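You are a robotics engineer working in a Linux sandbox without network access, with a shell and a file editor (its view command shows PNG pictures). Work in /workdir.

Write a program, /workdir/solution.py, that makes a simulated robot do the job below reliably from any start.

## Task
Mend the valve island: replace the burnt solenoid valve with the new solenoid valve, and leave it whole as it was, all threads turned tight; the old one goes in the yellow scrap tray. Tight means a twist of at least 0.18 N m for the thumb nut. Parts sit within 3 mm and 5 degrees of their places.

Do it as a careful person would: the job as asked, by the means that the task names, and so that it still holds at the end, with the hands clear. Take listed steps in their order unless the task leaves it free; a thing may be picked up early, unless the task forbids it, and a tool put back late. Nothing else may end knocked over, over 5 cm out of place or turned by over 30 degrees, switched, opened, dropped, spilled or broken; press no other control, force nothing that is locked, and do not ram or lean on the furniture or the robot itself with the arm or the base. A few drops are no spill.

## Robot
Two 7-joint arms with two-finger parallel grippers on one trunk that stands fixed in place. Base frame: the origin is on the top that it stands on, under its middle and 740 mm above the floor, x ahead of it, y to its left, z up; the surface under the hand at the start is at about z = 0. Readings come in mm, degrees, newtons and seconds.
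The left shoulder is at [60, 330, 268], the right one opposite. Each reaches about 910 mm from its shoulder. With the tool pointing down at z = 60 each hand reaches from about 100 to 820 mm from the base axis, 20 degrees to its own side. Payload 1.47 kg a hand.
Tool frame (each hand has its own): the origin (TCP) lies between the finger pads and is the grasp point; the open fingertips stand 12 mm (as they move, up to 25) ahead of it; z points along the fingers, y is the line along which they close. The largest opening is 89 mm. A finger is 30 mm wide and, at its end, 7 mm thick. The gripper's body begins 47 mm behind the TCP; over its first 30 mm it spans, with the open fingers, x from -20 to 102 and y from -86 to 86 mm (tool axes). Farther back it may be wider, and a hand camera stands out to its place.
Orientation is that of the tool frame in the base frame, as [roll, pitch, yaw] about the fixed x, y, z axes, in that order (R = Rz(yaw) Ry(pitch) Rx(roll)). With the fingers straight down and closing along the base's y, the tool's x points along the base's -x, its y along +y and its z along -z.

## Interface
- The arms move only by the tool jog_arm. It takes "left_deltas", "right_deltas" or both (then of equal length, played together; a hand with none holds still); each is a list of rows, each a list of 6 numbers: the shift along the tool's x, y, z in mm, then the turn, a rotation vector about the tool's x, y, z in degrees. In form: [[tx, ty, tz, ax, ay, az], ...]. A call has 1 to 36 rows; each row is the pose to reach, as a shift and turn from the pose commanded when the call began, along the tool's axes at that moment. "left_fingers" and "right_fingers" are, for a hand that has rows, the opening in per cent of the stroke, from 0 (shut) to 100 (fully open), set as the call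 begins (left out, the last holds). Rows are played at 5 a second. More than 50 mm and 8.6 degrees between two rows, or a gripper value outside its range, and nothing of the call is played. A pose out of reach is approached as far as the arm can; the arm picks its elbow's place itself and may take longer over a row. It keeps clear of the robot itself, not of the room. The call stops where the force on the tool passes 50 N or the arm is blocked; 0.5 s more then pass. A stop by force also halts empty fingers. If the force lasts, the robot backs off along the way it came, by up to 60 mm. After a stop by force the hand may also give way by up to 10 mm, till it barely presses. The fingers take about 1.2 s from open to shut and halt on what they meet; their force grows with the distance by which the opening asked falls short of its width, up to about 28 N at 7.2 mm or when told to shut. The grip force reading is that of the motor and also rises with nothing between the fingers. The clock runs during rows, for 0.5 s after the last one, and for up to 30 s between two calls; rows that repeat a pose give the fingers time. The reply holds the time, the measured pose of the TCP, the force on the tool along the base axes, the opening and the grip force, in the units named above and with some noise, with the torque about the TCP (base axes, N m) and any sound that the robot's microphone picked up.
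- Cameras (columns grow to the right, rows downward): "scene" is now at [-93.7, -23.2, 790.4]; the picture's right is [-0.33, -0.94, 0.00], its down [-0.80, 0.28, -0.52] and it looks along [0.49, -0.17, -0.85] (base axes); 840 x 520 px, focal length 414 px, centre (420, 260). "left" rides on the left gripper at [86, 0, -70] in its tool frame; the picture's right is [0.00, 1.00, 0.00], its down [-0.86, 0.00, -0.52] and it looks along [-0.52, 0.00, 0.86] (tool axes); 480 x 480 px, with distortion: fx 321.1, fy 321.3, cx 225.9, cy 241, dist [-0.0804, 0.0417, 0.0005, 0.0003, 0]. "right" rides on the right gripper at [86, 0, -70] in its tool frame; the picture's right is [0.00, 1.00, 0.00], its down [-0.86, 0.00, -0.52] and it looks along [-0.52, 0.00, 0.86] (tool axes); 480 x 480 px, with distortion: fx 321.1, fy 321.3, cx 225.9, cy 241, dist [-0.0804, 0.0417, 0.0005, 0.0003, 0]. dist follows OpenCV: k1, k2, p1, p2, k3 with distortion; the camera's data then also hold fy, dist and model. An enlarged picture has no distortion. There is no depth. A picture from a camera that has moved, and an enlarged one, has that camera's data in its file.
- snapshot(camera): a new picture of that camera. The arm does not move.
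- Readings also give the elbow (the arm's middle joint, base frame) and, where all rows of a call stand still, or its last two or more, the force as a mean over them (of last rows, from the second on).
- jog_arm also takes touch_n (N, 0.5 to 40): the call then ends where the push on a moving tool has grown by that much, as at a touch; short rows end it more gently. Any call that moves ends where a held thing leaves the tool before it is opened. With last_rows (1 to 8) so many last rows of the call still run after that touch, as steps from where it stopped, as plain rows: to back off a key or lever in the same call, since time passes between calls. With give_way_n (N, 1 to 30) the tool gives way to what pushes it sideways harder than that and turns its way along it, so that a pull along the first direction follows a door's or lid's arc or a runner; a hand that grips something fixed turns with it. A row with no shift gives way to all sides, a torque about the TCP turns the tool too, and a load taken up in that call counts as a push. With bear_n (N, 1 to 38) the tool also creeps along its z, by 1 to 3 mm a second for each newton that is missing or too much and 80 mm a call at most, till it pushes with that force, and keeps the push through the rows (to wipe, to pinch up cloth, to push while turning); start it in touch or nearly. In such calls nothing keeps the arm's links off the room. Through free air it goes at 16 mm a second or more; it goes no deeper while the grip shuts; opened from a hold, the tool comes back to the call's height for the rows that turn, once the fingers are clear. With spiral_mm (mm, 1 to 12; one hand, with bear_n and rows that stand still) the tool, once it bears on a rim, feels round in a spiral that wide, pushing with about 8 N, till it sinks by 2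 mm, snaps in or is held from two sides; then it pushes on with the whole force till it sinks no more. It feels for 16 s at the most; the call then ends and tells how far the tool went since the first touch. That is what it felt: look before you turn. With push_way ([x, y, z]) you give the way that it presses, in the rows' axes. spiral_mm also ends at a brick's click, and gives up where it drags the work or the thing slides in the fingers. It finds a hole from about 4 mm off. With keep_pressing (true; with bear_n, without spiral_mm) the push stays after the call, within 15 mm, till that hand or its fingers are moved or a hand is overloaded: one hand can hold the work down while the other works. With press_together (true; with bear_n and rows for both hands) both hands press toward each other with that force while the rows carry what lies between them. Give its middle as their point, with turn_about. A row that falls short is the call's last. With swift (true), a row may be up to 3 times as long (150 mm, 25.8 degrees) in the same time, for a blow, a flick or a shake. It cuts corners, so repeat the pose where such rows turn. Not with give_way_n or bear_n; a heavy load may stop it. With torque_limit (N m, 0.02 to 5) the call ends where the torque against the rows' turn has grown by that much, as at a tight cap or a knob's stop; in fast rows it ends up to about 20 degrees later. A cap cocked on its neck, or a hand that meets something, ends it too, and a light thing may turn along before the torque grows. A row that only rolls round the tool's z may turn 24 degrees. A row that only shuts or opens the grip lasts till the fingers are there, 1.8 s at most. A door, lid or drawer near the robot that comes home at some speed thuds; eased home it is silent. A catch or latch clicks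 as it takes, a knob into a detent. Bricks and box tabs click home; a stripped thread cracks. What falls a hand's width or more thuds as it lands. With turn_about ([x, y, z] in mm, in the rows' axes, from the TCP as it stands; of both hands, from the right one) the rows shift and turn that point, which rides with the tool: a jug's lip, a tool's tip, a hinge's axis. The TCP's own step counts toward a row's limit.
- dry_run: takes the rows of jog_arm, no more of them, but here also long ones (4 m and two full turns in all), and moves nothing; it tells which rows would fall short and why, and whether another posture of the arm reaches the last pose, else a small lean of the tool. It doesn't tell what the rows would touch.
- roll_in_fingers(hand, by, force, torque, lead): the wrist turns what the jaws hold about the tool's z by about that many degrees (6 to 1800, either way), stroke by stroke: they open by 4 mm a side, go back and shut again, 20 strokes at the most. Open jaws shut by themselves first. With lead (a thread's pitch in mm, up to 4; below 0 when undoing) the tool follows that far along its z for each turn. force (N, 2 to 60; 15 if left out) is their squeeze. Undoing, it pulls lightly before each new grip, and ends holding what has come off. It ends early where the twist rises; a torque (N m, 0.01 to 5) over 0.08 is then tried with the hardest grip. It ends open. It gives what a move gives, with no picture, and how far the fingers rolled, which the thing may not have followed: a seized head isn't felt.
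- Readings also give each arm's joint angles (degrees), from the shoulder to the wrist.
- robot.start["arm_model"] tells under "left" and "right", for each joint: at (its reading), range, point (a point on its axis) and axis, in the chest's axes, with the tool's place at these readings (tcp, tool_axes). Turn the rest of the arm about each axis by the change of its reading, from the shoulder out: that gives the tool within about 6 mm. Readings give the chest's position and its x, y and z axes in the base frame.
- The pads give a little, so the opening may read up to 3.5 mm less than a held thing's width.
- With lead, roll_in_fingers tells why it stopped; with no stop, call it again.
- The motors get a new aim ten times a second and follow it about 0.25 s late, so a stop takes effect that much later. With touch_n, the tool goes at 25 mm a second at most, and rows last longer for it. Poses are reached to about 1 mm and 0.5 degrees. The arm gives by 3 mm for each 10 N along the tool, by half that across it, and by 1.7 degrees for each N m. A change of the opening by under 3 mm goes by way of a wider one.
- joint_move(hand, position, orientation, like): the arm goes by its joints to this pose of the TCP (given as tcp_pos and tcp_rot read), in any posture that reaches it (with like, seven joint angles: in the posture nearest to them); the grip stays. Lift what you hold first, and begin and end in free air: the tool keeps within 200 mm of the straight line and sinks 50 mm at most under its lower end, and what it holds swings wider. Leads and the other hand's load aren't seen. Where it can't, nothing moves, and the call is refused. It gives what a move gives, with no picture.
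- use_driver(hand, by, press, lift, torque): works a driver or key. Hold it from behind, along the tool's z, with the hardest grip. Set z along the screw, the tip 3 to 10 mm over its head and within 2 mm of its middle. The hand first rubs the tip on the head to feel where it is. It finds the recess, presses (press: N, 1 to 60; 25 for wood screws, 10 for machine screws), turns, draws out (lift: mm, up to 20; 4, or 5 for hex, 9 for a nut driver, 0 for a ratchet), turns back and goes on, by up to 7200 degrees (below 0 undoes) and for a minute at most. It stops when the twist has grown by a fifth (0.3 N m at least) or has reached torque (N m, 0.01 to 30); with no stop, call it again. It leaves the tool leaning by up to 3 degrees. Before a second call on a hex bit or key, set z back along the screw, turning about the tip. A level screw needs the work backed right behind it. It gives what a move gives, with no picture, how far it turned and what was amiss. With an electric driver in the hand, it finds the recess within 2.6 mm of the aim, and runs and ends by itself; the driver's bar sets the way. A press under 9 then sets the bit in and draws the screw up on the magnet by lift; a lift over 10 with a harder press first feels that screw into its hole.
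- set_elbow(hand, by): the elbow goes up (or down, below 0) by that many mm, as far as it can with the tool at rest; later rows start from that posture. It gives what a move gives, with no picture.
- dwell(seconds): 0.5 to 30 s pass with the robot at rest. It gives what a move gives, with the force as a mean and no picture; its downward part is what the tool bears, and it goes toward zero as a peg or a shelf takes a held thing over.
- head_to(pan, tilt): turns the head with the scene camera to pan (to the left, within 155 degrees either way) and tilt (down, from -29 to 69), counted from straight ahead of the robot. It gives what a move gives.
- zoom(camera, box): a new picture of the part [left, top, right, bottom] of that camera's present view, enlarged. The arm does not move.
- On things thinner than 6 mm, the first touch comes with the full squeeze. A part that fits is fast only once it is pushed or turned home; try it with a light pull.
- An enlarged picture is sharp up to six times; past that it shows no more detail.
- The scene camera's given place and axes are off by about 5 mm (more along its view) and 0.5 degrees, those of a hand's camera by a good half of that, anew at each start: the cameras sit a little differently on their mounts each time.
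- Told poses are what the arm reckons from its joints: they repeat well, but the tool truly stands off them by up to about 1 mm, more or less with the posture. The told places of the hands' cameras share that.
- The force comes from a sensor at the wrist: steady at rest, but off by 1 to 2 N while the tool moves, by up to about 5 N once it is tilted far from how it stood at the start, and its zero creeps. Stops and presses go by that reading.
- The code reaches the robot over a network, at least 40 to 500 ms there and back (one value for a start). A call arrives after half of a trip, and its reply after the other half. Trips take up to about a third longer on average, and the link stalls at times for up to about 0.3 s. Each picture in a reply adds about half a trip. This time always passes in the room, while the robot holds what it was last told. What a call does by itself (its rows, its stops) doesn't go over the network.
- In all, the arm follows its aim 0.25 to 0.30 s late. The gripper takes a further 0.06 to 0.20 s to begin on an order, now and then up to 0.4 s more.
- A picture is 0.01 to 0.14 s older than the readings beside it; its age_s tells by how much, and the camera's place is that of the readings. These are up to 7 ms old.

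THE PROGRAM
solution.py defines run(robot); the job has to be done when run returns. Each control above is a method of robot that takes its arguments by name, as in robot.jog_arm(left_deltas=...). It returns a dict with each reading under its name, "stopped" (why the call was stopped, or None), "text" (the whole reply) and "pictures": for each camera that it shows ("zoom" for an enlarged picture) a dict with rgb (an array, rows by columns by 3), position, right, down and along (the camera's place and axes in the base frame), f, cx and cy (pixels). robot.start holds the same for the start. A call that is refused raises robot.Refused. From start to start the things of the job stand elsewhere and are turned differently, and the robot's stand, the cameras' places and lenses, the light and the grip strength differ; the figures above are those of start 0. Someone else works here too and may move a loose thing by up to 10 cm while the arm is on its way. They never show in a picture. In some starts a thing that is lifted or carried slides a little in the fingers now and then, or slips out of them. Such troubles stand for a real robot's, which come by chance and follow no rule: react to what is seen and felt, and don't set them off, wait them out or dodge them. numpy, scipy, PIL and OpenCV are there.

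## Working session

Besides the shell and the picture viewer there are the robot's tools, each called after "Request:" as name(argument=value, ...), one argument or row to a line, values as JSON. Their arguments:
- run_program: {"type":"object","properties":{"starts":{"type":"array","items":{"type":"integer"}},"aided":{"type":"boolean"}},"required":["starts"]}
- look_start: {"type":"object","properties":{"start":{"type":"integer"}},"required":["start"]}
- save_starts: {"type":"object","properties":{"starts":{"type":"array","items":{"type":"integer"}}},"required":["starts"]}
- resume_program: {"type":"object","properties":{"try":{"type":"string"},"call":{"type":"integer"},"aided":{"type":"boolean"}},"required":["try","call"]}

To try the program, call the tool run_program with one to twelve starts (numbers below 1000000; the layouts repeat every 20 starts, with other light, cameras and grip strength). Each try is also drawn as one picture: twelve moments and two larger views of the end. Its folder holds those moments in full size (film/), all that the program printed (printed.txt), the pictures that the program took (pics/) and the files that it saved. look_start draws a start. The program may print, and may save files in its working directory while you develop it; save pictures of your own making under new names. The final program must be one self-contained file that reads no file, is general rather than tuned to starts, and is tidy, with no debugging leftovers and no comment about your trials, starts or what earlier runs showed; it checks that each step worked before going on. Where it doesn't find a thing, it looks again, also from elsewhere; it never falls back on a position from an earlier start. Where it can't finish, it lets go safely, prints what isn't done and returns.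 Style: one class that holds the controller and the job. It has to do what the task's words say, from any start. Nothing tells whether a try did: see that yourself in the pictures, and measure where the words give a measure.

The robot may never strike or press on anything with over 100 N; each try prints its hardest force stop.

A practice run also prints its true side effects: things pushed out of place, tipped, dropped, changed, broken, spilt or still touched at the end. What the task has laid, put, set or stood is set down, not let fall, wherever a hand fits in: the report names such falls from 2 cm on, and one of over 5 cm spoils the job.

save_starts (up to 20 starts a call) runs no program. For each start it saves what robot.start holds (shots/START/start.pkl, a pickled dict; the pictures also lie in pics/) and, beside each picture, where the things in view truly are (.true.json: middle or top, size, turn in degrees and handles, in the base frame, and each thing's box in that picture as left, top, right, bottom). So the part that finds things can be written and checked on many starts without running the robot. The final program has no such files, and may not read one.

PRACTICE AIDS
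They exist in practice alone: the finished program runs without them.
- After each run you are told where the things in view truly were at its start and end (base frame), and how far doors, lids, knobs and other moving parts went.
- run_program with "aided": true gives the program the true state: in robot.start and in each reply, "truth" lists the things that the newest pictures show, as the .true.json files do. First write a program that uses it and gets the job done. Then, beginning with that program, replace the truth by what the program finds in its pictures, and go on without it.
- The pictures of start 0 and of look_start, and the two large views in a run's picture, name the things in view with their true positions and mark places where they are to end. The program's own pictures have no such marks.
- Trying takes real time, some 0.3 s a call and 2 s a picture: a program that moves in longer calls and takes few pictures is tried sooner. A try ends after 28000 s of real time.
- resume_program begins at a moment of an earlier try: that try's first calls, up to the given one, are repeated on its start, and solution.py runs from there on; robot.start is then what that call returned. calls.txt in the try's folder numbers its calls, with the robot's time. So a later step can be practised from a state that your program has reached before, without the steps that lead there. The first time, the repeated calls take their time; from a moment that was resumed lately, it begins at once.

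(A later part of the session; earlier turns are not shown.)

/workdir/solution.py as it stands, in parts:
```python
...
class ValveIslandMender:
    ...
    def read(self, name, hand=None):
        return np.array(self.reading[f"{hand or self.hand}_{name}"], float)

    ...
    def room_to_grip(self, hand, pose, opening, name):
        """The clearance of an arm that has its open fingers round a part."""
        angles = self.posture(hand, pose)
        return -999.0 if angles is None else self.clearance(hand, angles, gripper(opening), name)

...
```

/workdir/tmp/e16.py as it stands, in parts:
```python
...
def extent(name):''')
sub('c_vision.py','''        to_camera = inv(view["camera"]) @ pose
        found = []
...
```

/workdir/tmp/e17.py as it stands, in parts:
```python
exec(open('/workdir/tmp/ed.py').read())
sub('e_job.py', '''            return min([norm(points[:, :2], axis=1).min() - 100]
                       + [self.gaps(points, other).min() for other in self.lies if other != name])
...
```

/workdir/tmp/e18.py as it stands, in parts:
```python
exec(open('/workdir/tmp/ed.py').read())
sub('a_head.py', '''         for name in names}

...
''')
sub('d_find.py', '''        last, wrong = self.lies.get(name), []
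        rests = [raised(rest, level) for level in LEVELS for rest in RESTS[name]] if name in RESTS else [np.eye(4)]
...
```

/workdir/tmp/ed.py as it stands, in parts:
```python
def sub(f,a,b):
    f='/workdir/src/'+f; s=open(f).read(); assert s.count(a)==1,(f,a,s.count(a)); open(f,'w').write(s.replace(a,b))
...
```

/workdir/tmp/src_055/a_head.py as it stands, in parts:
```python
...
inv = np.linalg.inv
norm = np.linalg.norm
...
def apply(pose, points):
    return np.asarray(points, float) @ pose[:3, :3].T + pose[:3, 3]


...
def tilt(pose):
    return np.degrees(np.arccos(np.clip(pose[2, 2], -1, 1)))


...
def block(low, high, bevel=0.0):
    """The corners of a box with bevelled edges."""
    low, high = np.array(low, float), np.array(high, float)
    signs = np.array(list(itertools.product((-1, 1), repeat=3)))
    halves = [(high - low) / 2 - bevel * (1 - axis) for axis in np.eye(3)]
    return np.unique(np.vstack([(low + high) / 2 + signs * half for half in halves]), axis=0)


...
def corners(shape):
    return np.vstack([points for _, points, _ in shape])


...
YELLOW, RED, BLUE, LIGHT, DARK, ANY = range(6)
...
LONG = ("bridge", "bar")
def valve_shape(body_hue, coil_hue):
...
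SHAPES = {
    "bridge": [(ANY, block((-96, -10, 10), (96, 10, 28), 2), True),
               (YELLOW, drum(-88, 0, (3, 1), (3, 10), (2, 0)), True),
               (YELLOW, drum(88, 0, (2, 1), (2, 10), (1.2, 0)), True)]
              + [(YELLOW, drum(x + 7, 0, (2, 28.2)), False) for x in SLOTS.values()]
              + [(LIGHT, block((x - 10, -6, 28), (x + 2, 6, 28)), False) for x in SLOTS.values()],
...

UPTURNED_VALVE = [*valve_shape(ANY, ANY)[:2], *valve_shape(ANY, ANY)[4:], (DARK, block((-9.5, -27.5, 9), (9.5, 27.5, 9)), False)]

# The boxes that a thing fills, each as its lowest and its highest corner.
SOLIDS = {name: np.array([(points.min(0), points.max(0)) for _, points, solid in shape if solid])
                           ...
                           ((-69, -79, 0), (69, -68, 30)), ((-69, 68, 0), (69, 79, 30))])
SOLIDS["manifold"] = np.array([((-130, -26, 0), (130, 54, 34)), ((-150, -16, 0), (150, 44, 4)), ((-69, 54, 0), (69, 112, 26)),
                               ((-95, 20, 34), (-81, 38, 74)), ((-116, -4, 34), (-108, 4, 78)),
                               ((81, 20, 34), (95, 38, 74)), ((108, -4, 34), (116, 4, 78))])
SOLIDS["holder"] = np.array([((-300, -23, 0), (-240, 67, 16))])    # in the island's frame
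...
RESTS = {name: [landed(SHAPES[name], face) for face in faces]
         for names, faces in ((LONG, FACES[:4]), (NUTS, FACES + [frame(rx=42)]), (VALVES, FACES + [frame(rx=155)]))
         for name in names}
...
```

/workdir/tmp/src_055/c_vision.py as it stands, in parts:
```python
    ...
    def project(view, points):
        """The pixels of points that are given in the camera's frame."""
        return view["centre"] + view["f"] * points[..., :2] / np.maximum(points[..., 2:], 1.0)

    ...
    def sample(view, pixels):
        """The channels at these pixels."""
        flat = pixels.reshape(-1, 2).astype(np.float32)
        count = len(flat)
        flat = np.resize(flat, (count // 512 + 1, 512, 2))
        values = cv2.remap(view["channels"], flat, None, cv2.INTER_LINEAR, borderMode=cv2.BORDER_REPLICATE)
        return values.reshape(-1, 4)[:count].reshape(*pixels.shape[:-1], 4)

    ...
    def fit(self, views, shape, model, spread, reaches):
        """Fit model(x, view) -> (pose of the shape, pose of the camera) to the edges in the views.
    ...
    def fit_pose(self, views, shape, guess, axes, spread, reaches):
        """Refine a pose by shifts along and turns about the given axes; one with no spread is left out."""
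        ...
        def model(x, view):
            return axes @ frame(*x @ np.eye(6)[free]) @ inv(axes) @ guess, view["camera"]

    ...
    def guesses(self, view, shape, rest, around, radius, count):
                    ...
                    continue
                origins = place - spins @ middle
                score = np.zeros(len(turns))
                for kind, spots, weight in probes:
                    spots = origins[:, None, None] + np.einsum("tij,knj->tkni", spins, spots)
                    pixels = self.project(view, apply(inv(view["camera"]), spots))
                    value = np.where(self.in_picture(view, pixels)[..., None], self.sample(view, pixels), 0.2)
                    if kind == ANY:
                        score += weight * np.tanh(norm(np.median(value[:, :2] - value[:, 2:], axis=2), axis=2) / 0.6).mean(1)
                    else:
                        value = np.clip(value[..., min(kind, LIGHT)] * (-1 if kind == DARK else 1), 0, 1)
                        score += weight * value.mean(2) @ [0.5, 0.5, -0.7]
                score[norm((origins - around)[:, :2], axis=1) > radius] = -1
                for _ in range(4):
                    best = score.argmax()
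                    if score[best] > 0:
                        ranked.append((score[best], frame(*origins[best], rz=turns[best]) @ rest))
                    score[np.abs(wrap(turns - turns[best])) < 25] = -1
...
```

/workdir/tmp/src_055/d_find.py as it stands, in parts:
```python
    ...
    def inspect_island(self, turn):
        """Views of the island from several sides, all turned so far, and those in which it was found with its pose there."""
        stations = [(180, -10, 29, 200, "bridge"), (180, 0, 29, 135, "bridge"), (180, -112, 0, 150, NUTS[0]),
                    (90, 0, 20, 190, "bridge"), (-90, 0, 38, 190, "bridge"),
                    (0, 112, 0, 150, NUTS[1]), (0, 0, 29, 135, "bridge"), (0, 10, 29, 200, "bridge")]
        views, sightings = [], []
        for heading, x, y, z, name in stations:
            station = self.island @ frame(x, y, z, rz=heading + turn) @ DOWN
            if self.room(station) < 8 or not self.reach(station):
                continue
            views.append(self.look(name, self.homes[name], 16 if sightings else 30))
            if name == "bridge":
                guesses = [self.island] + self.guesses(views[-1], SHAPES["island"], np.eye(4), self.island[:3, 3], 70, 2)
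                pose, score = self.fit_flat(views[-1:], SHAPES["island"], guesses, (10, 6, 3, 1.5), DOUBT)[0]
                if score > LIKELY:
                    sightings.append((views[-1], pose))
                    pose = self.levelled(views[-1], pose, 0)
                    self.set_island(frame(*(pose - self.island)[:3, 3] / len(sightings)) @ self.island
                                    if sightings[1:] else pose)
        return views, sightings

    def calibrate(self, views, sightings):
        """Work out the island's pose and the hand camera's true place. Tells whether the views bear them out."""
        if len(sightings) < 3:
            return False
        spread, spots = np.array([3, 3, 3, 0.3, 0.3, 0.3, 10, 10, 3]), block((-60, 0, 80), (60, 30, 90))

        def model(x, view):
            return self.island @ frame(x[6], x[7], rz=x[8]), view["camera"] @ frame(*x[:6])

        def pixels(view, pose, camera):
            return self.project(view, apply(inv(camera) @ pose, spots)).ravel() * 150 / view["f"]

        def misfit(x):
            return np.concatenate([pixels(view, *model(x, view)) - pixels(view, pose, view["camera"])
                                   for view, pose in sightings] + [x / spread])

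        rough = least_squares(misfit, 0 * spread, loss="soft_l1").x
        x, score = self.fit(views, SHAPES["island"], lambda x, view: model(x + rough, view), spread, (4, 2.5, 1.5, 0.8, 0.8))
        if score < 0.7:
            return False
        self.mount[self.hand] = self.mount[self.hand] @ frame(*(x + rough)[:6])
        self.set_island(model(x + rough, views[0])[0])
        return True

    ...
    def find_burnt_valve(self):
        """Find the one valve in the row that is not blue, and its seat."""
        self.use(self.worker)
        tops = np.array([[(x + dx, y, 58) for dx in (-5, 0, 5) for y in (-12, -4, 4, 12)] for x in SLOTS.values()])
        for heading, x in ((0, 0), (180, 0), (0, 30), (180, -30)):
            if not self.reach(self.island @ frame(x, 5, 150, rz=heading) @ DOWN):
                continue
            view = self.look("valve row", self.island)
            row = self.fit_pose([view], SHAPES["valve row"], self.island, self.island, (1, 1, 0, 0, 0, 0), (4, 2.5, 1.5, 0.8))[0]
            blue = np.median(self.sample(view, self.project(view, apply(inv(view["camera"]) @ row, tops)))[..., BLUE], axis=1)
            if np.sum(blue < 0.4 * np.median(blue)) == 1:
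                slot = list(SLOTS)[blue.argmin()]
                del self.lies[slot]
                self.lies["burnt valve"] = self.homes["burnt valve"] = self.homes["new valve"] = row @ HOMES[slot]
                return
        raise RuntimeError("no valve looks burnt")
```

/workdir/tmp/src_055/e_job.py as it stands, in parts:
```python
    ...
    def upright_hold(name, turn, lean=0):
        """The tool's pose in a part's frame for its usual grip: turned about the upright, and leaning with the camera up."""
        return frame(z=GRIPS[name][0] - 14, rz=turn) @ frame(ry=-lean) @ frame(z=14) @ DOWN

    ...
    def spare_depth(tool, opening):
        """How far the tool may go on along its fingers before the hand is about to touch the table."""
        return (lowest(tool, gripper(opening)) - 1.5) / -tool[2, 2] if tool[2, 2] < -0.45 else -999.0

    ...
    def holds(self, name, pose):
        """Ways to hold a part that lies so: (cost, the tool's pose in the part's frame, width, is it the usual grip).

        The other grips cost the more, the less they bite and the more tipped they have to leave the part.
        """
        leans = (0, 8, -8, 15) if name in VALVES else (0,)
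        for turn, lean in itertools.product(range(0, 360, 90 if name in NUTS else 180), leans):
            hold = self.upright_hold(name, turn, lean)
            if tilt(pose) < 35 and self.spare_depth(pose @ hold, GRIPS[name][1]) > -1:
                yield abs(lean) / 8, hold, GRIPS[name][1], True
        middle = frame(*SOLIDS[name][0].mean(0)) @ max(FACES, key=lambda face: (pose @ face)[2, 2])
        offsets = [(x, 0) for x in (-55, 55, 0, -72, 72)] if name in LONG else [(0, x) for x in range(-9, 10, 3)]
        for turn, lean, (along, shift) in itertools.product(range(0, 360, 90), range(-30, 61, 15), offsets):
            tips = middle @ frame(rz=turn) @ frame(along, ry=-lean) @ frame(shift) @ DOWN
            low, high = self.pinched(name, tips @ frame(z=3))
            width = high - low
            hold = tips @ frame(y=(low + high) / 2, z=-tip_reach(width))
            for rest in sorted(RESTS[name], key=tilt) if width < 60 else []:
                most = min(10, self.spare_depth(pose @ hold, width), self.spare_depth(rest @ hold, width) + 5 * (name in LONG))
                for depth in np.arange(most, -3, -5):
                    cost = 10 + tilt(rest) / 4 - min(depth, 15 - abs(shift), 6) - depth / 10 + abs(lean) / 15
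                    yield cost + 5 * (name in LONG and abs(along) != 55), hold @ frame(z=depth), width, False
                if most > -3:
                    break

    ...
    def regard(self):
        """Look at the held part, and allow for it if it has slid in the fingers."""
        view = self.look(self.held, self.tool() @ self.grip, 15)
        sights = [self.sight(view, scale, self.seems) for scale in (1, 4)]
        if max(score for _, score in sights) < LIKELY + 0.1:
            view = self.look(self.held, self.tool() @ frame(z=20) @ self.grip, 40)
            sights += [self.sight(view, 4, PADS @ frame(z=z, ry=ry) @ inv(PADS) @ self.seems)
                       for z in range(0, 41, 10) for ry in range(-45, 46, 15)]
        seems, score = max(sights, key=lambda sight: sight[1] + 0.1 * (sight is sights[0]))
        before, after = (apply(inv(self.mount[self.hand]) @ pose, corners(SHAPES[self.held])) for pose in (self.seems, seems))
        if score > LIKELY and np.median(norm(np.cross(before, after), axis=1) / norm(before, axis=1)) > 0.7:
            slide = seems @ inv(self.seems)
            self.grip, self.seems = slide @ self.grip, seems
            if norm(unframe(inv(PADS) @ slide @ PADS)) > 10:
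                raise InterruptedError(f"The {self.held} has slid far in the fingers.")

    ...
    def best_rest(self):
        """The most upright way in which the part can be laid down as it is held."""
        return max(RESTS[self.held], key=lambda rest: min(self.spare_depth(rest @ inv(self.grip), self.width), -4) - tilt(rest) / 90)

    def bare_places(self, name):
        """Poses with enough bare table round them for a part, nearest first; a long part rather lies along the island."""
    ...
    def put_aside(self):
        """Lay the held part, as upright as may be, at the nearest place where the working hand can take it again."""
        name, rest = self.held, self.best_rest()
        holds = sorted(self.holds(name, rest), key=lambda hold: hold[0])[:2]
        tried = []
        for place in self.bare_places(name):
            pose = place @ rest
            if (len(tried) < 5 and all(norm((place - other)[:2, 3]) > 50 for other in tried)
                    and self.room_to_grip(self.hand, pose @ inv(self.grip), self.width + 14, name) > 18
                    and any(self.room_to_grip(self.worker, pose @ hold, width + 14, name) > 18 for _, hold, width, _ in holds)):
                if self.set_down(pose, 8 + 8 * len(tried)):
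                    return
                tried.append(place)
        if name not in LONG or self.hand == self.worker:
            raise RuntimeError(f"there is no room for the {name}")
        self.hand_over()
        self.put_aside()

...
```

```bash
cd /workdir; n=$(grep -n -m1 "stops so far" runs/055_start523/log.txt | cut -d: -f1); sed -n "385,$((n+14))p" runs/055_start523/log.txt | grep -v "flat \|cpu" | cut -c1-190 | tail -45
cat > tmp/e19.py <<'EOF'
exec(open('/workdir/tmp/ed.py').read())
sub('a_head.py', '''UPTURNED_VALVE = [*valve_shape(ANY, ANY)[:2], *valve_shape(ANY, ANY)[4:], (DARK, block((-9.5, -27.5, 9), (9.5, 27.5, 9)), False)]
''', '''UPTURNED_VALVE = [*valve_shape(ANY, ANY)[:2], *valve_shape(ANY, ANY)[4:],
                  (DARK, block((-9.5, -27.5, 9), (9.5, 27.5, 9)), False)]
''')
sub('a_head.py', '''((-150, -16, 0), (150, 44, 4)), ((-69, 54, 0), (69, 112, 26)),
''', '''((-150, -16, 0), (150, 44, 4)),
                               ((-69, 54, 0), (69, 112, 26)),
''')
sub('c_vision.py', '''                        score += weight * np.tanh(norm(np.median(value[:, :2] - value[:, 2:], axis=2), axis=2) / 0.6).mean(1)
''', '''                        contrast = norm(np.median(value[:, :2] - value[:, 2:], axis=2), axis=2)
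                        score += weight * np.tanh(contrast / 0.6).mean(1)
''')
sub('d_find.py', '''"""Views of the island from several sides, all turned so far, and those in which it was found with its pose there."""''',
 '''"""Views of the island from several sides, all turned so far, and those that show it, each with its pose."""''')
sub('d_find.py', '''        x, score = self.fit(views, SHAPES["island"], lambda x, view: model(x + rough, view), spread, (4, 2.5, 1.5, 0.8, 0.8))
''', '''        x, score = self.fit(views, SHAPES["island"], lambda x, view: model(x + rough, view), spread,
                            (4, 2.5, 1.5, 0.8, 0.8))
''')
sub('d_find.py', '''            row = self.fit_pose([view], SHAPES["valve row"], self.island, self.island, (1, 1, 0, 0, 0, 0), (4, 2.5, 1.5, 0.8))[0]
            blue = np.median(self.sample(view, self.project(view, apply(inv(view["camera"]) @ row, tops)))[..., BLUE], axis=1)
''', '''            row, _ = self.fit_pose([view], SHAPES["valve row"], self.island, self.island, (1, 1, 0, 0, 0, 0),
                                   (4, 2.5, 1.5, 0.8))
            pixels = self.project(view, apply(inv(view["camera"]) @ row, tops))
            blue = np.median(self.sample(view, pixels)[..., BLUE], axis=1)
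''')
sub('e_job.py', '''"""The tool's pose in a part's frame for its usual grip: turned about the upright, and leaning with the camera up."""''',
 '''"""The tool's pose in a part's frame for its usual grip: turned about the upright, leaning with the camera up."""''')
sub('e_job.py', '''                most = min(10, self.spare_depth(pose @ hold, width), self.spare_depth(rest @ hold, width) + 5 * (name in LONG))
''', '''                most = min(10, self.spare_depth(pose @ hold, width),
                           self.spare_depth(rest @ hold, width) + 5 * (name in LONG))
''')
sub('e_job.py', '''        before, after = (apply(inv(self.mount[self.hand]) @ pose, corners(SHAPES[self.held])) for pose in (self.seems, seems))
''', '''        before, after = (apply(inv(self.mount[self.hand]) @ pose, corners(SHAPES[self.held]))
                         for pose in (self.seems, seems))
''')
sub('e_job.py', '''        return max(RESTS[self.held], key=lambda rest: min(self.spare_depth(rest @ inv(self.grip), self.width), -4) - tilt(rest) / 90)
''', '''        return max(RESTS[self.held],
                   key=lambda rest: min(self.spare_depth(rest @ inv(self.grip), self.width), -4) - tilt(rest) / 90)
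''')
sub('e_job.py', '''                    and any(self.room_to_grip(self.worker, pose @ hold, width + 14, name) > 18 for _, hold, width, _ in holds)):
''', '''                    and any(self.room_to_grip(self.worker, pose @ hold, width + 14, name) > 18
                            for _, hold, width, _ in holds)):
''')
EOF
python3 tmp/e19.py; ./build.sh; cp solution.py tmp/final_056.py; python3 -c "
import importlib.util,sys
s=importlib.util.spec_from_file_location('s','solution.py'); m=importlib.util.module_from_spec(s); s.loader.exec_module(m); print('ok')"; rm -rf __pycache__
```

```text
     DROP nut at A at [-111.5    0.2   95.7] x[-0.55 -0.83  0.  ] z[ 0. -0.  1.]
#270 t629 screw_on/enter/travel/reach/swing r {'fingers': 33.33} [-112.     0.2  123.7] h-123.1 t0.1 F[ 0.4 -0.4 -0.1] Tz-0.01 op30.1 held[ 0.  0. 25.] tilt0 
#271 t631 screw_on/enter/travel/reach/swing r {'fingers': 0} [-112.     0.2  123.7] h-123.1 t0.1 F[ 0.5 -0.4 -0.1] Tz-0.01 op0.0 held[ 0.  0. 25.] tilt0 
#272 t632 recover/fingers r {'fingers': 36.22} [-112.     0.2  123.6] h-123.1 t0.1 F[ 0.4 -0.3 -0.1] Tz-0.01 op32.0 
#273 t635 recover/feel r {'touch_n': 15} [-111.8   -0.1  154. ] h-123.1 t0.1 F[0.6 0.1 0.1] Tz-0.01 op32.0 
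#274 t637 recover/fingers r {'fingers': 99.56} [-111.8   -0.2  153.8] h-123.1 t0.1 F[ 0.6 -0.1  0. ] Tz-0.02 op88.0 
#275 t641 recover/search/viewpoints/reach/swing r  [-104.3  -39.1  226.7] h100.9 t10.2 F[ 0.5 -0.2 -0.1] Tz0.0 op88.0 
#276 recover/search/recognise/look right [0, 0, 480, 480]
#277 recover/search/recognise/look right [151, 92, 305, 246]
     ident1 nut at A 0.78 d[ -1.9  -1.   -5.   -5.3   2.4 -92.3] at [-111.    -1.7   69. ] x[ 1.   -0.09  0.03] z[-0.03  0.09  1.  ] err[ 1.3 -1.4 -1.5] truetilt0
#278 t647 recover/search/examine/reach/swing r  [-115.7   25.4  192.3] h100.6 t10.0 F[ 0.5 -0.4  0.3] Tz-0.02 op88.0 
#279 recover/search/examine/look right [166, 157, 285, 275]
#280 t651 recover/search/examine/reach/swing r  [-132.2  -19.9  192. ] h-139.2 t10.1 F[ 0.8  0.1 -0.2] Tz0.01 op88.0 
#281 recover/search/examine/look right [169, 159, 287, 277]
#282 t656 recover/search/examine/reach/swing r  [-84.7 -10.8 191.6] h-19.5 t10.2 F[ 0.3 -0.1 -0.3] Tz-0.01 op88.0 
#283 recover/search/examine/look right [167, 159, 284, 277]
     ident3 nut at A 0.54 d[  -0.4   -0.7   20.9 -152.6  -84.8   -2. ] at [-112.    -0.5   90. ] x[0.61 0.8  0.01] z[ 0.01  0.01 -1.  ] err[ 0.5 -0.8  4.5] truetilt0
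     FOUND nut at A [-112.    -0.5   90. ] x[-0.55 -0.84 -0.01] z[ 0.01  0.01 -1.  ]
#284 t677 pick/approach/reach/swing r  [-119.8  -13.2  147.6] h-122.9 t30.9 F[ 0.1 -0.4 -0.3] Tz0.02 op88.0 
     grasp nut at A right hold[14.3 -0.  -3.3] z[-0.5   0.    0.87] y[ 0.  1. -0.] w25 gap19 fit False
#285 pick/verify/muted/look right [146, 129, 312, 296]
     verify nut at A right d[ 0.7  0.2 -0.   0.1  0.   0. ] at [-112.6   -1.    90. ] x[-0.55 -0.84 -0.01] z[ 0.01  0.01 -1.  ] err[-0.1 -1.3  4.5]
#286 t679 pick/close_on/move r {'fingers': 50.24} [-120.8  -13.2  147.7] h-123.1 t30.9 F[ 0.2 -0.2 -0.2] Tz0.01 op44.5 
#287 t682 pick/close_on/feel r {'touch_n': 6} [-120.8  -13.1   92.9] h-123.0 t30.9 F[ 0.2 -0.5 -0.4] Tz0.03 op44.5 
#288 t684 pick/close_on/fingers r {'fingers': 0} [-120.8  -13.2   92.8] h-122.9 t30.7 F[ 1.8 -2.  -0.2] Tz0.0 op25.2 
#289 pick/close_on/note_held/look right [154, 264, 303, 413]
     pose nut at A 0.47 d[-1.8 -0.1  0.7 -0.   3.   0. ] at [-111.7    0.5   89.3] x[-0.55 -0.84  0.04] z[-0.01 -0.04 -1.  ] err[ 0.7 -0.2  3.8] truetilt0
#290 t686 pick/move r  [-121.   -13.7  104.6] h-122.9 t29.9 F[ 1.7  1.  -0.3] Tz0.0 op24.5 held[ 6.  0. 14.] tilt3 stops so far: 1, the hardest at 50 N | STOP2 force 
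#291 t687 recover/feel r {'touch_n': 15} [-121.   -14.1  112.4] h-122.7 t29.6 F[ 0.4 -0.1 -0.1] Tz0.02 op0.0 held[10.  1. 22.] tilt0 stops so far: 1, the hardest at 50 N | stopped in row 4 (
#292 t689 recover/fingers r {'fingers': 36.44} [-121.1  -14.   112.5] h-122.7 t29.6 F[ 0.4 -0.2 -0.3] Tz0.02 op32.0 stops so far: 1, the hardest at 50 N
#293 t691 recover/feel r {'touch_n': 15} [-121.2  -14.8  141.9] h-122.7 t29.6 F[ 0.1 -0.1 -0.4] Tz0.0 op32.0 stops so far: 1, the hardest at 50 N
#294 t693 recover/fingers r {'fingers': 99.56} [-121.2  -14.8  141.7] h-122.7 t29.6 F[ 0.1 -0.3 -0.5] Tz0.0 op88.0 stops so far: 1, the hardest at 50 N
#295 t696 recover/search/viewpoints/reach/swing r  [-105.7  -41.   233.8] h100.9 t10.2 F[ 0.4 -0.1 -0.7] Tz-0.01 op88.0 stops so far: 1, the hardest at 50 N
#296 recover/search/recognise/look right [0, 0, 480, 480]
#297 recover/search/recognise/look right [154, 89, 305, 240]
     ident1 nut at A 0.78 d[  -1.4    1.6   -4.8   -3.3    6.5 -154.4] at [-111.    -1.2   69.2] x[0.99 0.15 0.02] z[-0.03  0.09  1.  ] err[ 1.3 -0.9 -1.4] truetilt0
#298 t704 recover/search/examine/reach/swing r  [-116.3   26.2  192.4] h100.6 t10.0 F[ 0.4 -0.1 -0.5] Tz-0.02 op88.0 stops so far: 1, the hardest at 50 N
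#299 recover/search/examine/look right [167, 157, 286, 276]
#300 t708 recover/search/examine/reach/swing r  [-131.6  -19.3  191.8] h-139.1 t10.0 F[ 0.4 -0.1 -0.2] Tz0.0 op88.0 stops so far: 1, the hardest at 50 N
1579 solution.py
ok
```

Request:
run_program(
  starts=[411,412,413,414,415,416,417,418,419,423],
)

```text
start 411: the program ran to its end; ended at 665 s after 289 calls; force stops 0; side effects: none; picture: runs/056_start411/film.png
truly, at the start (base frame, mm): clamp bar middle [274.0, -107.0, 69.0], turned -45.0 degrees; solenoid valve middle [238.0, -54.0, 50.0], turned -45.0 degrees; solenoid valve middle [260.0, -76.0, 50.0], turned -45.0 degrees; solenoid valve middle [283.0, -99.0, 50.0], turned -45.0 degrees; new solenoid valve middle [212.0, 98.0, 25.0], turned 29.0 degrees; solenoid valve middle [328.0, -144.0, 50.0], turned -45.0 degrees; thumb nut middle [195.0, -28.0, 72.0], turned -45.0 degrees; thumb nut middle [354.0, -187.0, 72.0], turned -45.0 degrees; contact bridge middle [295.0, -87.0, 78.0], turned -45.0 degrees; burnt solenoid valve middle [305.0, -122.0, 50.0], turned -45.0 degrees; yellow scrap tray top [502.0, -304.0, 4.0], turned -45.0 degrees; leaflet middle [492.0, 54.0, 133.0], turned -43.0 degrees; scrap tray middle [502.0, -304.0, 15.0], turned -45.0 degrees
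truly, at the end (base frame, mm): clamp bar middle [275.0, -107.0, 69.0], turned -45.0 degrees; solenoid valve middle [238.0, -54.0, 50.0], turned -45.0 degrees; solenoid valve middle [260.0, -76.0, 50.0], turned -45.0 degrees; solenoid valve middle [283.0, -99.0, 50.0], turned -45.0 degrees; new solenoid valve middle [306.0, -121.0, 50.0], turned -45.0 degrees; solenoid valve middle [328.0, -144.0, 50.0], turned -45.0 degrees; thumb nut middle [195.0, -28.0, 72.0], turned -78.0 degrees; thumb nut middle [354.0, -187.0, 72.0], turned -71.0 degrees; contact bridge middle [295.0, -87.0, 79.0], turned -45.0 degrees; burnt solenoid valve middle [502.0, -305.0, 29.0], turned -45.0 degrees; yellow scrap tray top [502.0, -304.0, 4.0], turned -45.0 degrees; leaflet middle [492.0, 54.0, 133.0], turned -43.0 degrees; valve holder middle [99.0, 99.0, 8.0], turned -45.0 degrees; scrap tray middle [502.0, -304.0, 15.0], turned -45.0 degrees
Done: look round
Done: take the contact bridge off
Done: take the nut at A off
Done: take the nut at E off
Done: take the clamp bar off
Done: find the burnt valve
Done: put the burnt valve in the tray
Done: plug the new valve in
Done: lay the clamp bar on
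Done: tighten the nut at A
Done: tighten the nut at E
Done: plug the contact bridge on

start 412: the program ran to its end; ended at 783 s after 292 calls; force stops 0; side effects: none; picture: runs/056_start412/film.png
truly, at the start (base frame, mm): clamp bar middle [317.0, 150.0, 69.0], turned -135.0 degrees; solenoid valve middle [371.0, 187.0, 50.0], turned -135.0 degrees; solenoid valve middle [348.0, 164.0, 50.0], turned -135.0 degrees; solenoid valve middle [325.0, 141.0, 50.0], turned -135.0 degrees; new solenoid valve middle [421.0, 329.0, 25.0], turned -49.0 degrees; solenoid valve middle [280.0, 96.0, 50.0], turned -135.0 degrees; thumb nut middle [396.0, 229.0, 72.0], turned -135.0 degrees; thumb nut middle [238.0, 71.0, 72.0], turned -135.0 degrees; contact bridge middle [337.0, 129.0, 78.0], turned -135.0 degrees; burnt solenoid valve middle [303.0, 119.0, 50.0], turned -135.0 degrees; yellow scrap tray top [120.0, -78.0, 4.0], turned -135.0 degrees; leaflet middle [564.0, 69.0, 133.0], turned -123.0 degrees; valve holder middle [523.0, 325.0, 8.0], turned -135.0 degrees
truly, at the end (base frame, mm): clamp bar middle [317.0, 150.0, 69.0], turned -135.0 degrees; solenoid valve middle [371.0, 187.0, 50.0], turned -135.0 degrees; solenoid valve middle [348.0, 164.0, 50.0], turned -135.0 degrees; solenoid valve middle [325.0, 141.0, 50.0], turned -135.0 degrees; new solenoid valve middle [303.0, 119.0, 50.0], turned -135.0 degrees; solenoid valve middle [280.0, 96.0, 50.0], turned -135.0 degrees; thumb nut middle [396.0, 229.0, 72.0], turned -117.0 degrees; thumb nut middle [238.0, 71.0, 72.0], turned -155.0 degrees; contact bridge middle [337.0, 130.0, 79.0], turned -135.0 degrees; burnt solenoid valve middle [119.0, -78.0, 29.0], turned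 45.0 degrees; yellow scrap tray top [120.0, -78.0, 4.0], turned -135.0 degrees; leaflet middle [564.0, 69.0, 133.0], turned -123.0 degrees; valve holder middle [523.0, 325.0, 8.0], turned -135.0 degrees; scrap tray middle [120.0, -78.0, 15.0], turned -135.0 degrees
Done: look round
Done: take the contact bridge off
Done: take the nut at A off
Done: take the nut at E off
Done: take the clamp bar off
Done: find the burnt valve
Done: put the burnt valve in the tray
Done: plug the new valve in
Done: lay the clamp bar on
Done: tighten the nut at A
Done: tighten the nut at E
Done: plug the contact bridge on

start 413: the program ran to its end; ended at 643 s after 295 calls; force stops 0; side effects: none; picture: runs/056_start413/film.png
truly, at the start (base frame, mm): clamp bar middle [345.0, -178.0, 69.0], turned -45.0 degrees; solenoid valve middle [308.0, -125.0, 50.0], turned -45.0 degrees; solenoid valve middle [331.0, -147.0, 50.0], turned -45.0 degrees; solenoid valve middle [354.0, -170.0, 50.0], turned -45.0 degrees; new solenoid valve middle [245.0, -219.0, 25.0], turned 150.0 degrees; solenoid valve middle [399.0, -215.0, 50.0], turned -45.0 degrees; thumb nut middle [266.0, -99.0, 72.0], turned -45.0 degrees; thumb nut middle [424.0, -257.0, 72.0], turned -45.0 degrees; contact bridge middle [366.0, -158.0, 78.0], turned -45.0 degrees; burnt solenoid valve middle [376.0, -192.0, 50.0], turned -45.0 degrees; yellow scrap tray top [573.0, -375.0, 4.0], turned -45.0 degrees; leaflet middle [463.0, 75.0, 133.0], turned -49.0 degrees; scrap tray middle [573.0, -375.0, 15.0], turned -45.0 degrees; valve holder middle [170.0, 28.0, 8.0], turned -45.0 degrees
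truly, at the end (base frame, mm): clamp bar middle [346.0, -178.0, 69.0], turned -45.0 degrees; solenoid valve middle [308.0, -125.0, 50.0], turned -45.0 degrees; solenoid valve middle [331.0, -147.0, 50.0], turned -45.0 degrees; solenoid valve middle [354.0, -170.0, 50.0], turned -45.0 degrees; new solenoid valve middle [376.0, -192.0, 50.0], turned -45.0 degrees; solenoid valve middle [399.0, -215.0, 50.0], turned -45.0 degrees; thumb nut middle [266.0, -99.0, 72.0], turned -56.0 degrees; thumb nut middle [424.0, -257.0, 72.0], turned 29.0 degrees; contact bridge middle [366.0, -158.0, 78.0], turned -45.0 degrees; burnt solenoid valve middle [573.0, -375.0, 29.0], turned 135.0 degrees; yellow scrap tray top [573.0, -375.0, 4.0], turned -45.0 degrees; leaflet middle [463.0, 75.0, 133.0], turned -49.0 degrees; valve holder middle [170.0, 28.0, 8.0], turned -45.0 degrees; scrap tray middle [573.0, -375.0, 15.0], turned -45.0 degrees
Done: look round
Done: take the contact bridge off
Done: take the nut at A off
Done: take the nut at E off
Done: take the clamp bar off
Done: find the burnt valve
Done: put the burnt valve in the tray
Done: plug the new valve in
Done: lay the clamp bar on
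Done: tighten the nut at A
Done: tighten the nut at E
Done: plug the contact bridge on

start 414: the program ran to its end; ended at 609 s after 293 calls; force stops 0; side effects: none; picture: runs/056_start414/film.png
truly, at the start (base frame, mm): clamp bar middle [345.0, -178.0, 69.0], turned -45.0 degrees; solenoid valve middle [308.0, -124.0, 50.0], turned -45.0 degrees; solenoid valve middle [331.0, -147.0, 50.0], turned -45.0 degrees; solenoid valve middle [354.0, -170.0, 50.0], turned -45.0 degrees; new solenoid valve middle [309.0, 20.0, 25.0], turned -27.0 degrees; solenoid valve middle [399.0, -215.0, 50.0], turned -45.0 degrees; thumb nut middle [266.0, -99.0, 72.0], turned -45.0 degrees; thumb nut middle [424.0, -257.0, 72.0], turned -45.0 degrees; contact bridge middle [366.0, -158.0, 78.0], turned -45.0 degrees; burnt solenoid valve middle [376.0, -192.0, 50.0], turned -45.0 degrees; yellow scrap tray top [573.0, -375.0, 4.0], turned -45.0 degrees; leaflet middle [574.0, -28.0, 133.0], turned -48.0 degrees; scrap tray middle [573.0, -375.0, 15.0], turned -45.0 degrees
truly, at the end (base frame, mm): clamp bar middle [345.0, -178.0, 69.0], turned -45.0 degrees; solenoid valve middle [308.0, -124.0, 50.0], turned -45.0 degrees; solenoid valve middle [331.0, -147.0, 50.0], turned -45.0 degrees; solenoid valve middle [354.0, -170.0, 50.0], turned -45.0 degrees; new solenoid valve middle [376.0, -192.0, 50.0], turned -45.0 degrees; solenoid valve middle [399.0, -215.0, 50.0], turned -45.0 degrees; thumb nut middle [266.0, -99.0, 72.0], turned -60.0 degrees; thumb nut middle [424.0, -257.0, 72.0], turned 27.0 degrees; contact bridge middle [366.0, -158.0, 79.0], turned -45.0 degrees; burnt solenoid valve middle [574.0, -375.0, 29.0], turned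 135.0 degrees; yellow scrap tray top [573.0, -375.0, 4.0], turned -45.0 degrees; leaflet middle [574.0, -28.0, 133.0], turned -48.0 degrees; valve holder middle [170.0, 28.0, 8.0], turned -45.0 degrees; scrap tray middle [573.0, -375.0, 15.0], turned -45.0 degrees
Done: look round
Done: take the contact bridge off
Done: take the nut at A off
Done: take the nut at E off
Done: take the clamp bar off
Done: find the burnt valve
Done: put the burnt valve in the tray
Done: plug the new valve in
Done: lay the clamp bar on
Done: tighten the nut at A
Done: tighten the nut at E
Done: plug the contact bridge on

start 415: the program ran to its end; ended at 674 s after 293 calls; force stops 0; side effects: none; picture: runs/056_start415/film.png
truly, at the start (base frame, mm): clamp bar middle [345.0, -178.0, 69.0], turned -45.0 degrees; solenoid valve middle [308.0, -125.0, 50.0], turned -45.0 degrees; solenoid valve middle [331.0, -147.0, 50.0], turned -45.0 degrees; solenoid valve middle [354.0, -170.0, 50.0], turned -45.0 degrees; new solenoid valve middle [284.0, 122.0, 25.0], turned 29.0 degrees; solenoid valve middle [399.0, -215.0, 50.0], turned -45.0 degrees; thumb nut middle [266.0, -99.0, 72.0], turned -45.0 degrees; thumb nut middle [424.0, -257.0, 72.0], turned -45.0 degrees; contact bridge middle [366.0, -158.0, 78.0], turned -45.0 degrees; burnt solenoid valve middle [376.0, -192.0, 50.0], turned -45.0 degrees; yellow scrap tray top [573.0, -375.0, 4.0], turned -45.0 degrees; leaflet middle [589.0, -59.0, 133.0], turned -38.0 degrees; scrap tray middle [573.0, -375.0, 15.0], turned -45.0 degrees; valve holder middle [170.0, 28.0, 8.0], turned -45.0 degrees
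truly, at the end (base frame, mm): clamp bar middle [345.0, -177.0, 69.0], turned -45.0 degrees; solenoid valve middle [308.0, -125.0, 50.0], turned -45.0 degrees; solenoid valve middle [331.0, -147.0, 50.0], turned -45.0 degrees; solenoid valve middle [354.0, -170.0, 50.0], turned -45.0 degrees; new solenoid valve middle [376.0, -192.0, 50.0], turned -45.0 degrees; solenoid valve middle [399.0, -215.0, 50.0], turned -45.0 degrees; thumb nut middle [266.0, -99.0, 72.0], turned -59.0 degrees; thumb nut middle [424.0, -257.0, 72.0], turned 27.0 degrees; contact bridge middle [366.0, -158.0, 79.0], turned -45.0 degrees; burnt solenoid valve middle [573.0, -375.0, 29.0], turned 135.0 degrees; yellow scrap tray top [573.0, -375.0, 4.0], turned -45.0 degrees; leaflet middle [589.0, -59.0, 133.0], turned -38.0 degrees; valve holder middle [170.0, 28.0, 8.0], turned -45.0 degrees; scrap tray middle [573.0, -375.0, 15.0], turned -45.0 degrees
Done: look round
Done: take the contact bridge off
Done: take the nut at A off
Done: take the nut at E off
Done: take the clamp bar off
Done: find the burnt valve
Done: put the burnt valve in the tray
Done: plug the new valve in
Done: lay the clamp bar on
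Done: tighten the nut at A
Done: tighten the nut at E
Done: plug the contact bridge on

start 416: the program ran to its end; ended at 628 s after 294 calls; force stops 0; side effects: none; picture: runs/056_start416/film.png
truly, at the start (base frame, mm): clamp bar middle [345.0, -108.0, 69.0], turned -45.0 degrees; solenoid valve middle [308.0, -54.0, 50.0], turned -45.0 degrees; solenoid valve middle [331.0, -76.0, 50.0], turned -45.0 degrees; solenoid valve middle [354.0, -99.0, 50.0], turned -45.0 degrees; new solenoid valve middle [201.0, -62.0, 25.0], turned -116.0 degrees; solenoid valve middle [399.0, -144.0, 50.0], turned -45.0 degrees; thumb nut middle [266.0, -28.0, 72.0], turned -45.0 degrees; thumb nut middle [424.0, -187.0, 72.0], turned -45.0 degrees; contact bridge middle [366.0, -87.0, 78.0], turned -45.0 degrees; burnt solenoid valve middle [376.0, -122.0, 50.0], turned -45.0 degrees; yellow scrap tray top [573.0, -304.0, 4.0], turned -45.0 degrees; leaflet middle [599.0, 12.0, 133.0], turned -44.0 degrees; valve holder middle [170.0, 99.0, 8.0], turned -45.0 degrees; scrap tray middle [573.0, -304.0, 15.0], turned -45.0 degrees
truly, at the end (base frame, mm): clamp bar middle [345.0, -107.0, 69.0], turned -45.0 degrees; solenoid valve middle [308.0, -54.0, 50.0], turned -45.0 degrees; solenoid valve middle [331.0, -76.0, 50.0], turned -45.0 degrees; solenoid valve middle [354.0, -99.0, 50.0], turned -45.0 degrees; new solenoid valve middle [376.0, -122.0, 50.0], turned -45.0 degrees; solenoid valve middle [399.0, -144.0, 50.0], turned -45.0 degrees; thumb nut middle [266.0, -28.0, 72.0], turned -60.0 degrees; thumb nut middle [424.0, -187.0, 72.0], turned -71.0 degrees; contact bridge middle [366.0, -87.0, 78.0], turned -45.0 degrees; burnt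 solenoid valve middle [573.0, -303.0, 29.0], turned 135.0 degrees; yellow scrap tray top [573.0, -304.0, 4.0], turned -45.0 degrees; leaflet middle [599.0, 12.0, 133.0], turned -44.0 degrees; valve holder middle [170.0, 99.0, 8.0], turned -45.0 degrees; scrap tray middle [573.0, -304.0, 15.0], turned -45.0 degrees
Done: look round
Done: take the contact bridge off
Done: take the nut at A off
Done: take the nut at E off
Done: take the clamp bar off
Done: find the burnt valve
Done: put the burnt valve in the tray
Done: plug the new valve in
Done: lay the clamp bar on
Done: tighten the nut at A
Done: tighten the nut at E
Done: plug the contact bridge on

start 417: the program ran to its end; ended at 642 s after 293 calls; force stops 0; side effects: none; picture: runs/056_start417/film.png
truly, at the start (base frame, mm): clamp bar middle [345.0, -108.0, 69.0], turned -45.0 degrees; solenoid valve middle [308.0, -54.0, 50.0], turned -45.0 degrees; solenoid valve middle [331.0, -76.0, 50.0], turned -45.0 degrees; solenoid valve middle [354.0, -99.0, 50.0], turned -45.0 degrees; new solenoid valve middle [230.0, 38.0, 25.0], turned -61.0 degrees; solenoid valve middle [399.0, -144.0, 50.0], turned -45.0 degrees; thumb nut middle [266.0, -28.0, 72.0], turned -45.0 degrees; thumb nut middle [424.0, -187.0, 72.0], turned -45.0 degrees; contact bridge middle [366.0, -87.0, 78.0], turned -45.0 degrees; burnt solenoid valve middle [376.0, -122.0, 50.0], turned -45.0 degrees; yellow scrap tray top [573.0, -304.0, 4.0], turned -45.0 degrees; leaflet middle [560.0, 57.0, 133.0], turned -40.0 degrees; scrap tray middle [573.0, -304.0, 15.0], turned -45.0 degrees
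truly, at the end (base frame, mm): clamp bar middle [345.0, -107.0, 69.0], turned -45.0 degrees; solenoid valve middle [308.0, -54.0, 50.0], turned -45.0 degrees; solenoid valve middle [331.0, -76.0, 50.0], turned -45.0 degrees; solenoid valve middle [354.0, -99.0, 50.0], turned -45.0 degrees; new solenoid valve middle [376.0, -122.0, 50.0], turned -45.0 degrees; solenoid valve middle [399.0, -144.0, 50.0], turned -45.0 degrees; thumb nut middle [266.0, -28.0, 72.0], turned -62.0 degrees; thumb nut middle [424.0, -187.0, 72.0], turned -72.0 degrees; contact bridge middle [366.0, -87.0, 79.0], turned -45.0 degrees; burnt solenoid valve middle [573.0, -303.0, 29.0], turned 135.0 degrees; yellow scrap tray top [573.0, -304.0, 4.0], turned -45.0 degrees; leaflet middle [560.0, 57.0, 133.0], turned -40.0 degrees; valve holder middle [170.0, 99.0, 8.0], turned -45.0 degrees; scrap tray middle [573.0, -304.0, 15.0], turned -45.0 degrees
Done: look round
Done: take the contact bridge off
Done: take the nut at A off
Done: take the nut at E off
Done: take the clamp bar off
Done: find the burnt valve
Done: put the burnt valve in the tray
Done: plug the new valve in
Done: lay the clamp bar on
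Done: tighten the nut at A
Done: tighten the nut at E
Done: plug the contact bridge on

start 418: the program ran to its end; ended at 671 s after 293 calls; force stops 0; side effects: none; picture: runs/056_start418/film.png
truly, at the start (base frame, mm): clamp bar middle [310.0, -143.0, 69.0], turned -45.0 degrees; solenoid valve middle [273.0, -89.0, 50.0], turned -45.0 degrees; solenoid valve middle [296.0, -112.0, 50.0], turned -45.0 degrees; solenoid valve middle [318.0, -134.0, 50.0], turned -45.0 degrees; new solenoid valve middle [128.0, 185.0, 25.0], turned -113.0 degrees; solenoid valve middle [363.0, -180.0, 50.0], turned -45.0 degrees; thumb nut middle [231.0, -64.0, 72.0], turned -45.0 degrees; thumb nut middle [389.0, -222.0, 72.0], turned -45.0 degrees; contact bridge middle [330.0, -122.0, 78.0], turned -45.0 degrees; burnt solenoid valve middle [341.0, -157.0, 50.0], turned -45.0 degrees; yellow scrap tray top [537.0, -339.0, 4.0], turned -45.0 degrees; leaflet middle [498.0, 52.0, 133.0], turned -50.0 degrees; scrap tray middle [537.0, -339.0, 15.0], turned -45.0 degrees
truly, at the end (base frame, mm): clamp bar middle [310.0, -142.0, 69.0], turned -45.0 degrees; solenoid valve middle [273.0, -89.0, 50.0], turned -45.0 degrees; solenoid valve middle [296.0, -112.0, 50.0], turned -45.0 degrees; solenoid valve middle [318.0, -134.0, 50.0], turned -45.0 degrees; new solenoid valve middle [341.0, -157.0, 50.0], turned -45.0 degrees; solenoid valve middle [363.0, -180.0, 50.0], turned -45.0 degrees; thumb nut middle [231.0, -64.0, 72.0], turned -63.0 degrees; thumb nut middle [389.0, -222.0, 72.0], turned -17.0 degrees; contact bridge middle [330.0, -122.0, 79.0], turned -45.0 degrees; burnt solenoid valve middle [538.0, -340.0, 29.0], turned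 -45.0 degrees; yellow scrap tray top [537.0, -339.0, 4.0], turned -45.0 degrees; leaflet middle [498.0, 52.0, 133.0], turned -50.0 degrees; valve holder middle [134.0, 64.0, 8.0], turned -45.0 degrees; scrap tray middle [537.0, -339.0, 15.0], turned -45.0 degrees
Done: look round
Done: take the contact bridge off
Done: take the nut at A off
Done: take the nut at E off
Done: take the clamp bar off
Done: find the burnt valve
Done: put the burnt valve in the tray
Done: plug the new valve in
Done: lay the clamp bar on
Done: tighten the nut at A
Done: tighten the nut at E
Done: plug the contact bridge on

start 419: the program ran to its end; ended at 705 s after 295 calls; force stops 0; side effects: none; picture: runs/056_start419/film.png
truly, at the start (base frame, mm): clamp bar middle [345.0, -178.0, 69.0], turned -45.0 degrees; solenoid valve middle [308.0, -125.0, 50.0], turned -45.0 degrees; solenoid valve middle [331.0, -147.0, 50.0], turned -45.0 degrees; solenoid valve middle [354.0, -170.0, 50.0], turned -45.0 degrees; new solenoid valve middle [273.0, 162.0, 25.0], turned 56.0 degrees; solenoid valve middle [399.0, -215.0, 50.0], turned -45.0 degrees; thumb nut middle [266.0, -99.0, 72.0], turned -45.0 degrees; thumb nut middle [424.0, -257.0, 72.0], turned -45.0 degrees; contact bridge middle [366.0, -158.0, 78.0], turned -45.0 degrees; burnt solenoid valve middle [376.0, -192.0, 50.0], turned -45.0 degrees; yellow scrap tray top [573.0, -375.0, 4.0], turned -45.0 degrees; valve holder middle [170.0, 28.0, 8.0], turned -45.0 degrees; leaflet middle [597.0, -60.0, 133.0], turned -50.0 degrees
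truly, at the end (base frame, mm): clamp bar middle [346.0, -178.0, 69.0], turned -45.0 degrees; solenoid valve middle [308.0, -125.0, 50.0], turned -45.0 degrees; solenoid valve middle [331.0, -147.0, 50.0], turned -45.0 degrees; solenoid valve middle [354.0, -170.0, 50.0], turned -45.0 degrees; new solenoid valve middle [376.0, -192.0, 50.0], turned -45.0 degrees; solenoid valve middle [399.0, -215.0, 50.0], turned -45.0 degrees; thumb nut middle [266.0, -99.0, 72.0], turned -60.0 degrees; thumb nut middle [424.0, -257.0, 72.0], turned 19.0 degrees; contact bridge middle [366.0, -158.0, 78.0], turned -45.0 degrees; burnt solenoid valve middle [573.0, -374.0, 29.0], turned 135.0 degrees; yellow scrap tray top [573.0, -375.0, 4.0], turned -45.0 degrees; leaflet middle [597.0, -60.0, 133.0], turned -50.0 degrees; valve holder middle [170.0, 28.0, 8.0], turned -45.0 degrees; scrap tray middle [573.0, -375.0, 15.0], turned -45.0 degrees
Done: look round
Done: take the contact bridge off
Done: take the nut at A off
Done: take the nut at E off
Done: take the clamp bar off
Done: find the burnt valve
Done: put the burnt valve in the tray
Done: plug the new valve in
Done: lay the clamp bar on
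Done: tighten the nut at A
Done: tighten the nut at E
Done: plug the contact bridge on

start 423: the program ran to its end; ended at 951 s after 401 calls; force stops 0; side effects: none; picture: runs/056_start423/film.png
truly, at the start (base frame, mm): clamp bar middle [345.0, -108.0, 69.0], turned -45.0 degrees; solenoid valve middle [308.0, -54.0, 50.0], turned -45.0 degrees; solenoid valve middle [331.0, -76.0, 50.0], turned -45.0 degrees; solenoid valve middle [354.0, -99.0, 50.0], turned -45.0 degrees; new solenoid valve middle [266.0, -138.0, 25.0], turned -43.0 degrees; solenoid valve middle [399.0, -144.0, 50.0], turned -45.0 degrees; thumb nut middle [266.0, -28.0, 72.0], turned -45.0 degrees; thumb nut middle [424.0, -187.0, 72.0], turned -45.0 degrees; contact bridge middle [366.0, -87.0, 78.0], turned -45.0 degrees; burnt solenoid valve middle [376.0, -122.0, 50.0], turned -45.0 degrees; yellow scrap tray top [573.0, -304.0, 4.0], turned -45.0 degrees; leaflet middle [593.0, 10.0, 133.0], turned -43.0 degrees; scrap tray middle [573.0, -304.0, 15.0], turned -45.0 degrees; valve holder middle [170.0, 99.0, 8.0], turned -45.0 degrees
truly, at the end (base frame, mm): clamp bar middle [345.0, -107.0, 69.0], turned -45.0 degrees; solenoid valve middle [308.0, -54.0, 50.0], turned -45.0 degrees; solenoid valve middle [331.0, -76.0, 50.0], turned -45.0 degrees; solenoid valve middle [354.0, -99.0, 50.0], turned -45.0 degrees; new solenoid valve middle [376.0, -122.0, 50.0], turned -45.0 degrees; solenoid valve middle [399.0, -144.0, 50.0], turned -45.0 degrees; thumb nut middle [266.0, -28.0, 72.0], turned -61.0 degrees; thumb nut middle [424.0, -187.0, 72.0], turned -61.0 degrees; contact bridge middle [366.0, -87.0, 78.0], turned -45.0 degrees; burnt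 solenoid valve middle [573.0, -304.0, 29.0], turned -45.0 degrees; yellow scrap tray top [573.0, -304.0, 4.0], turned -45.0 degrees; leaflet middle [593.0, 10.0, 133.0], turned -43.0 degrees; valve holder middle [170.0, 99.0, 8.0], turned -45.0 degrees; scrap tray middle [573.0, -304.0, 15.0], turned -45.0 degrees
Done: look round
Done: take the contact bridge off
Done: take the nut at A off
The nut at E slipped out of the fingers.
The nut at E slipped out of the fingers.
Done: take the nut at E off
Done: take the clamp bar off
Done: find the burnt valve
Done: put the burnt valve in the tray
Done: plug the new valve in
Done: lay the clamp bar on
Done: tighten the nut at A
Done: tighten the nut at E
Done: plug the contact bridge on
```

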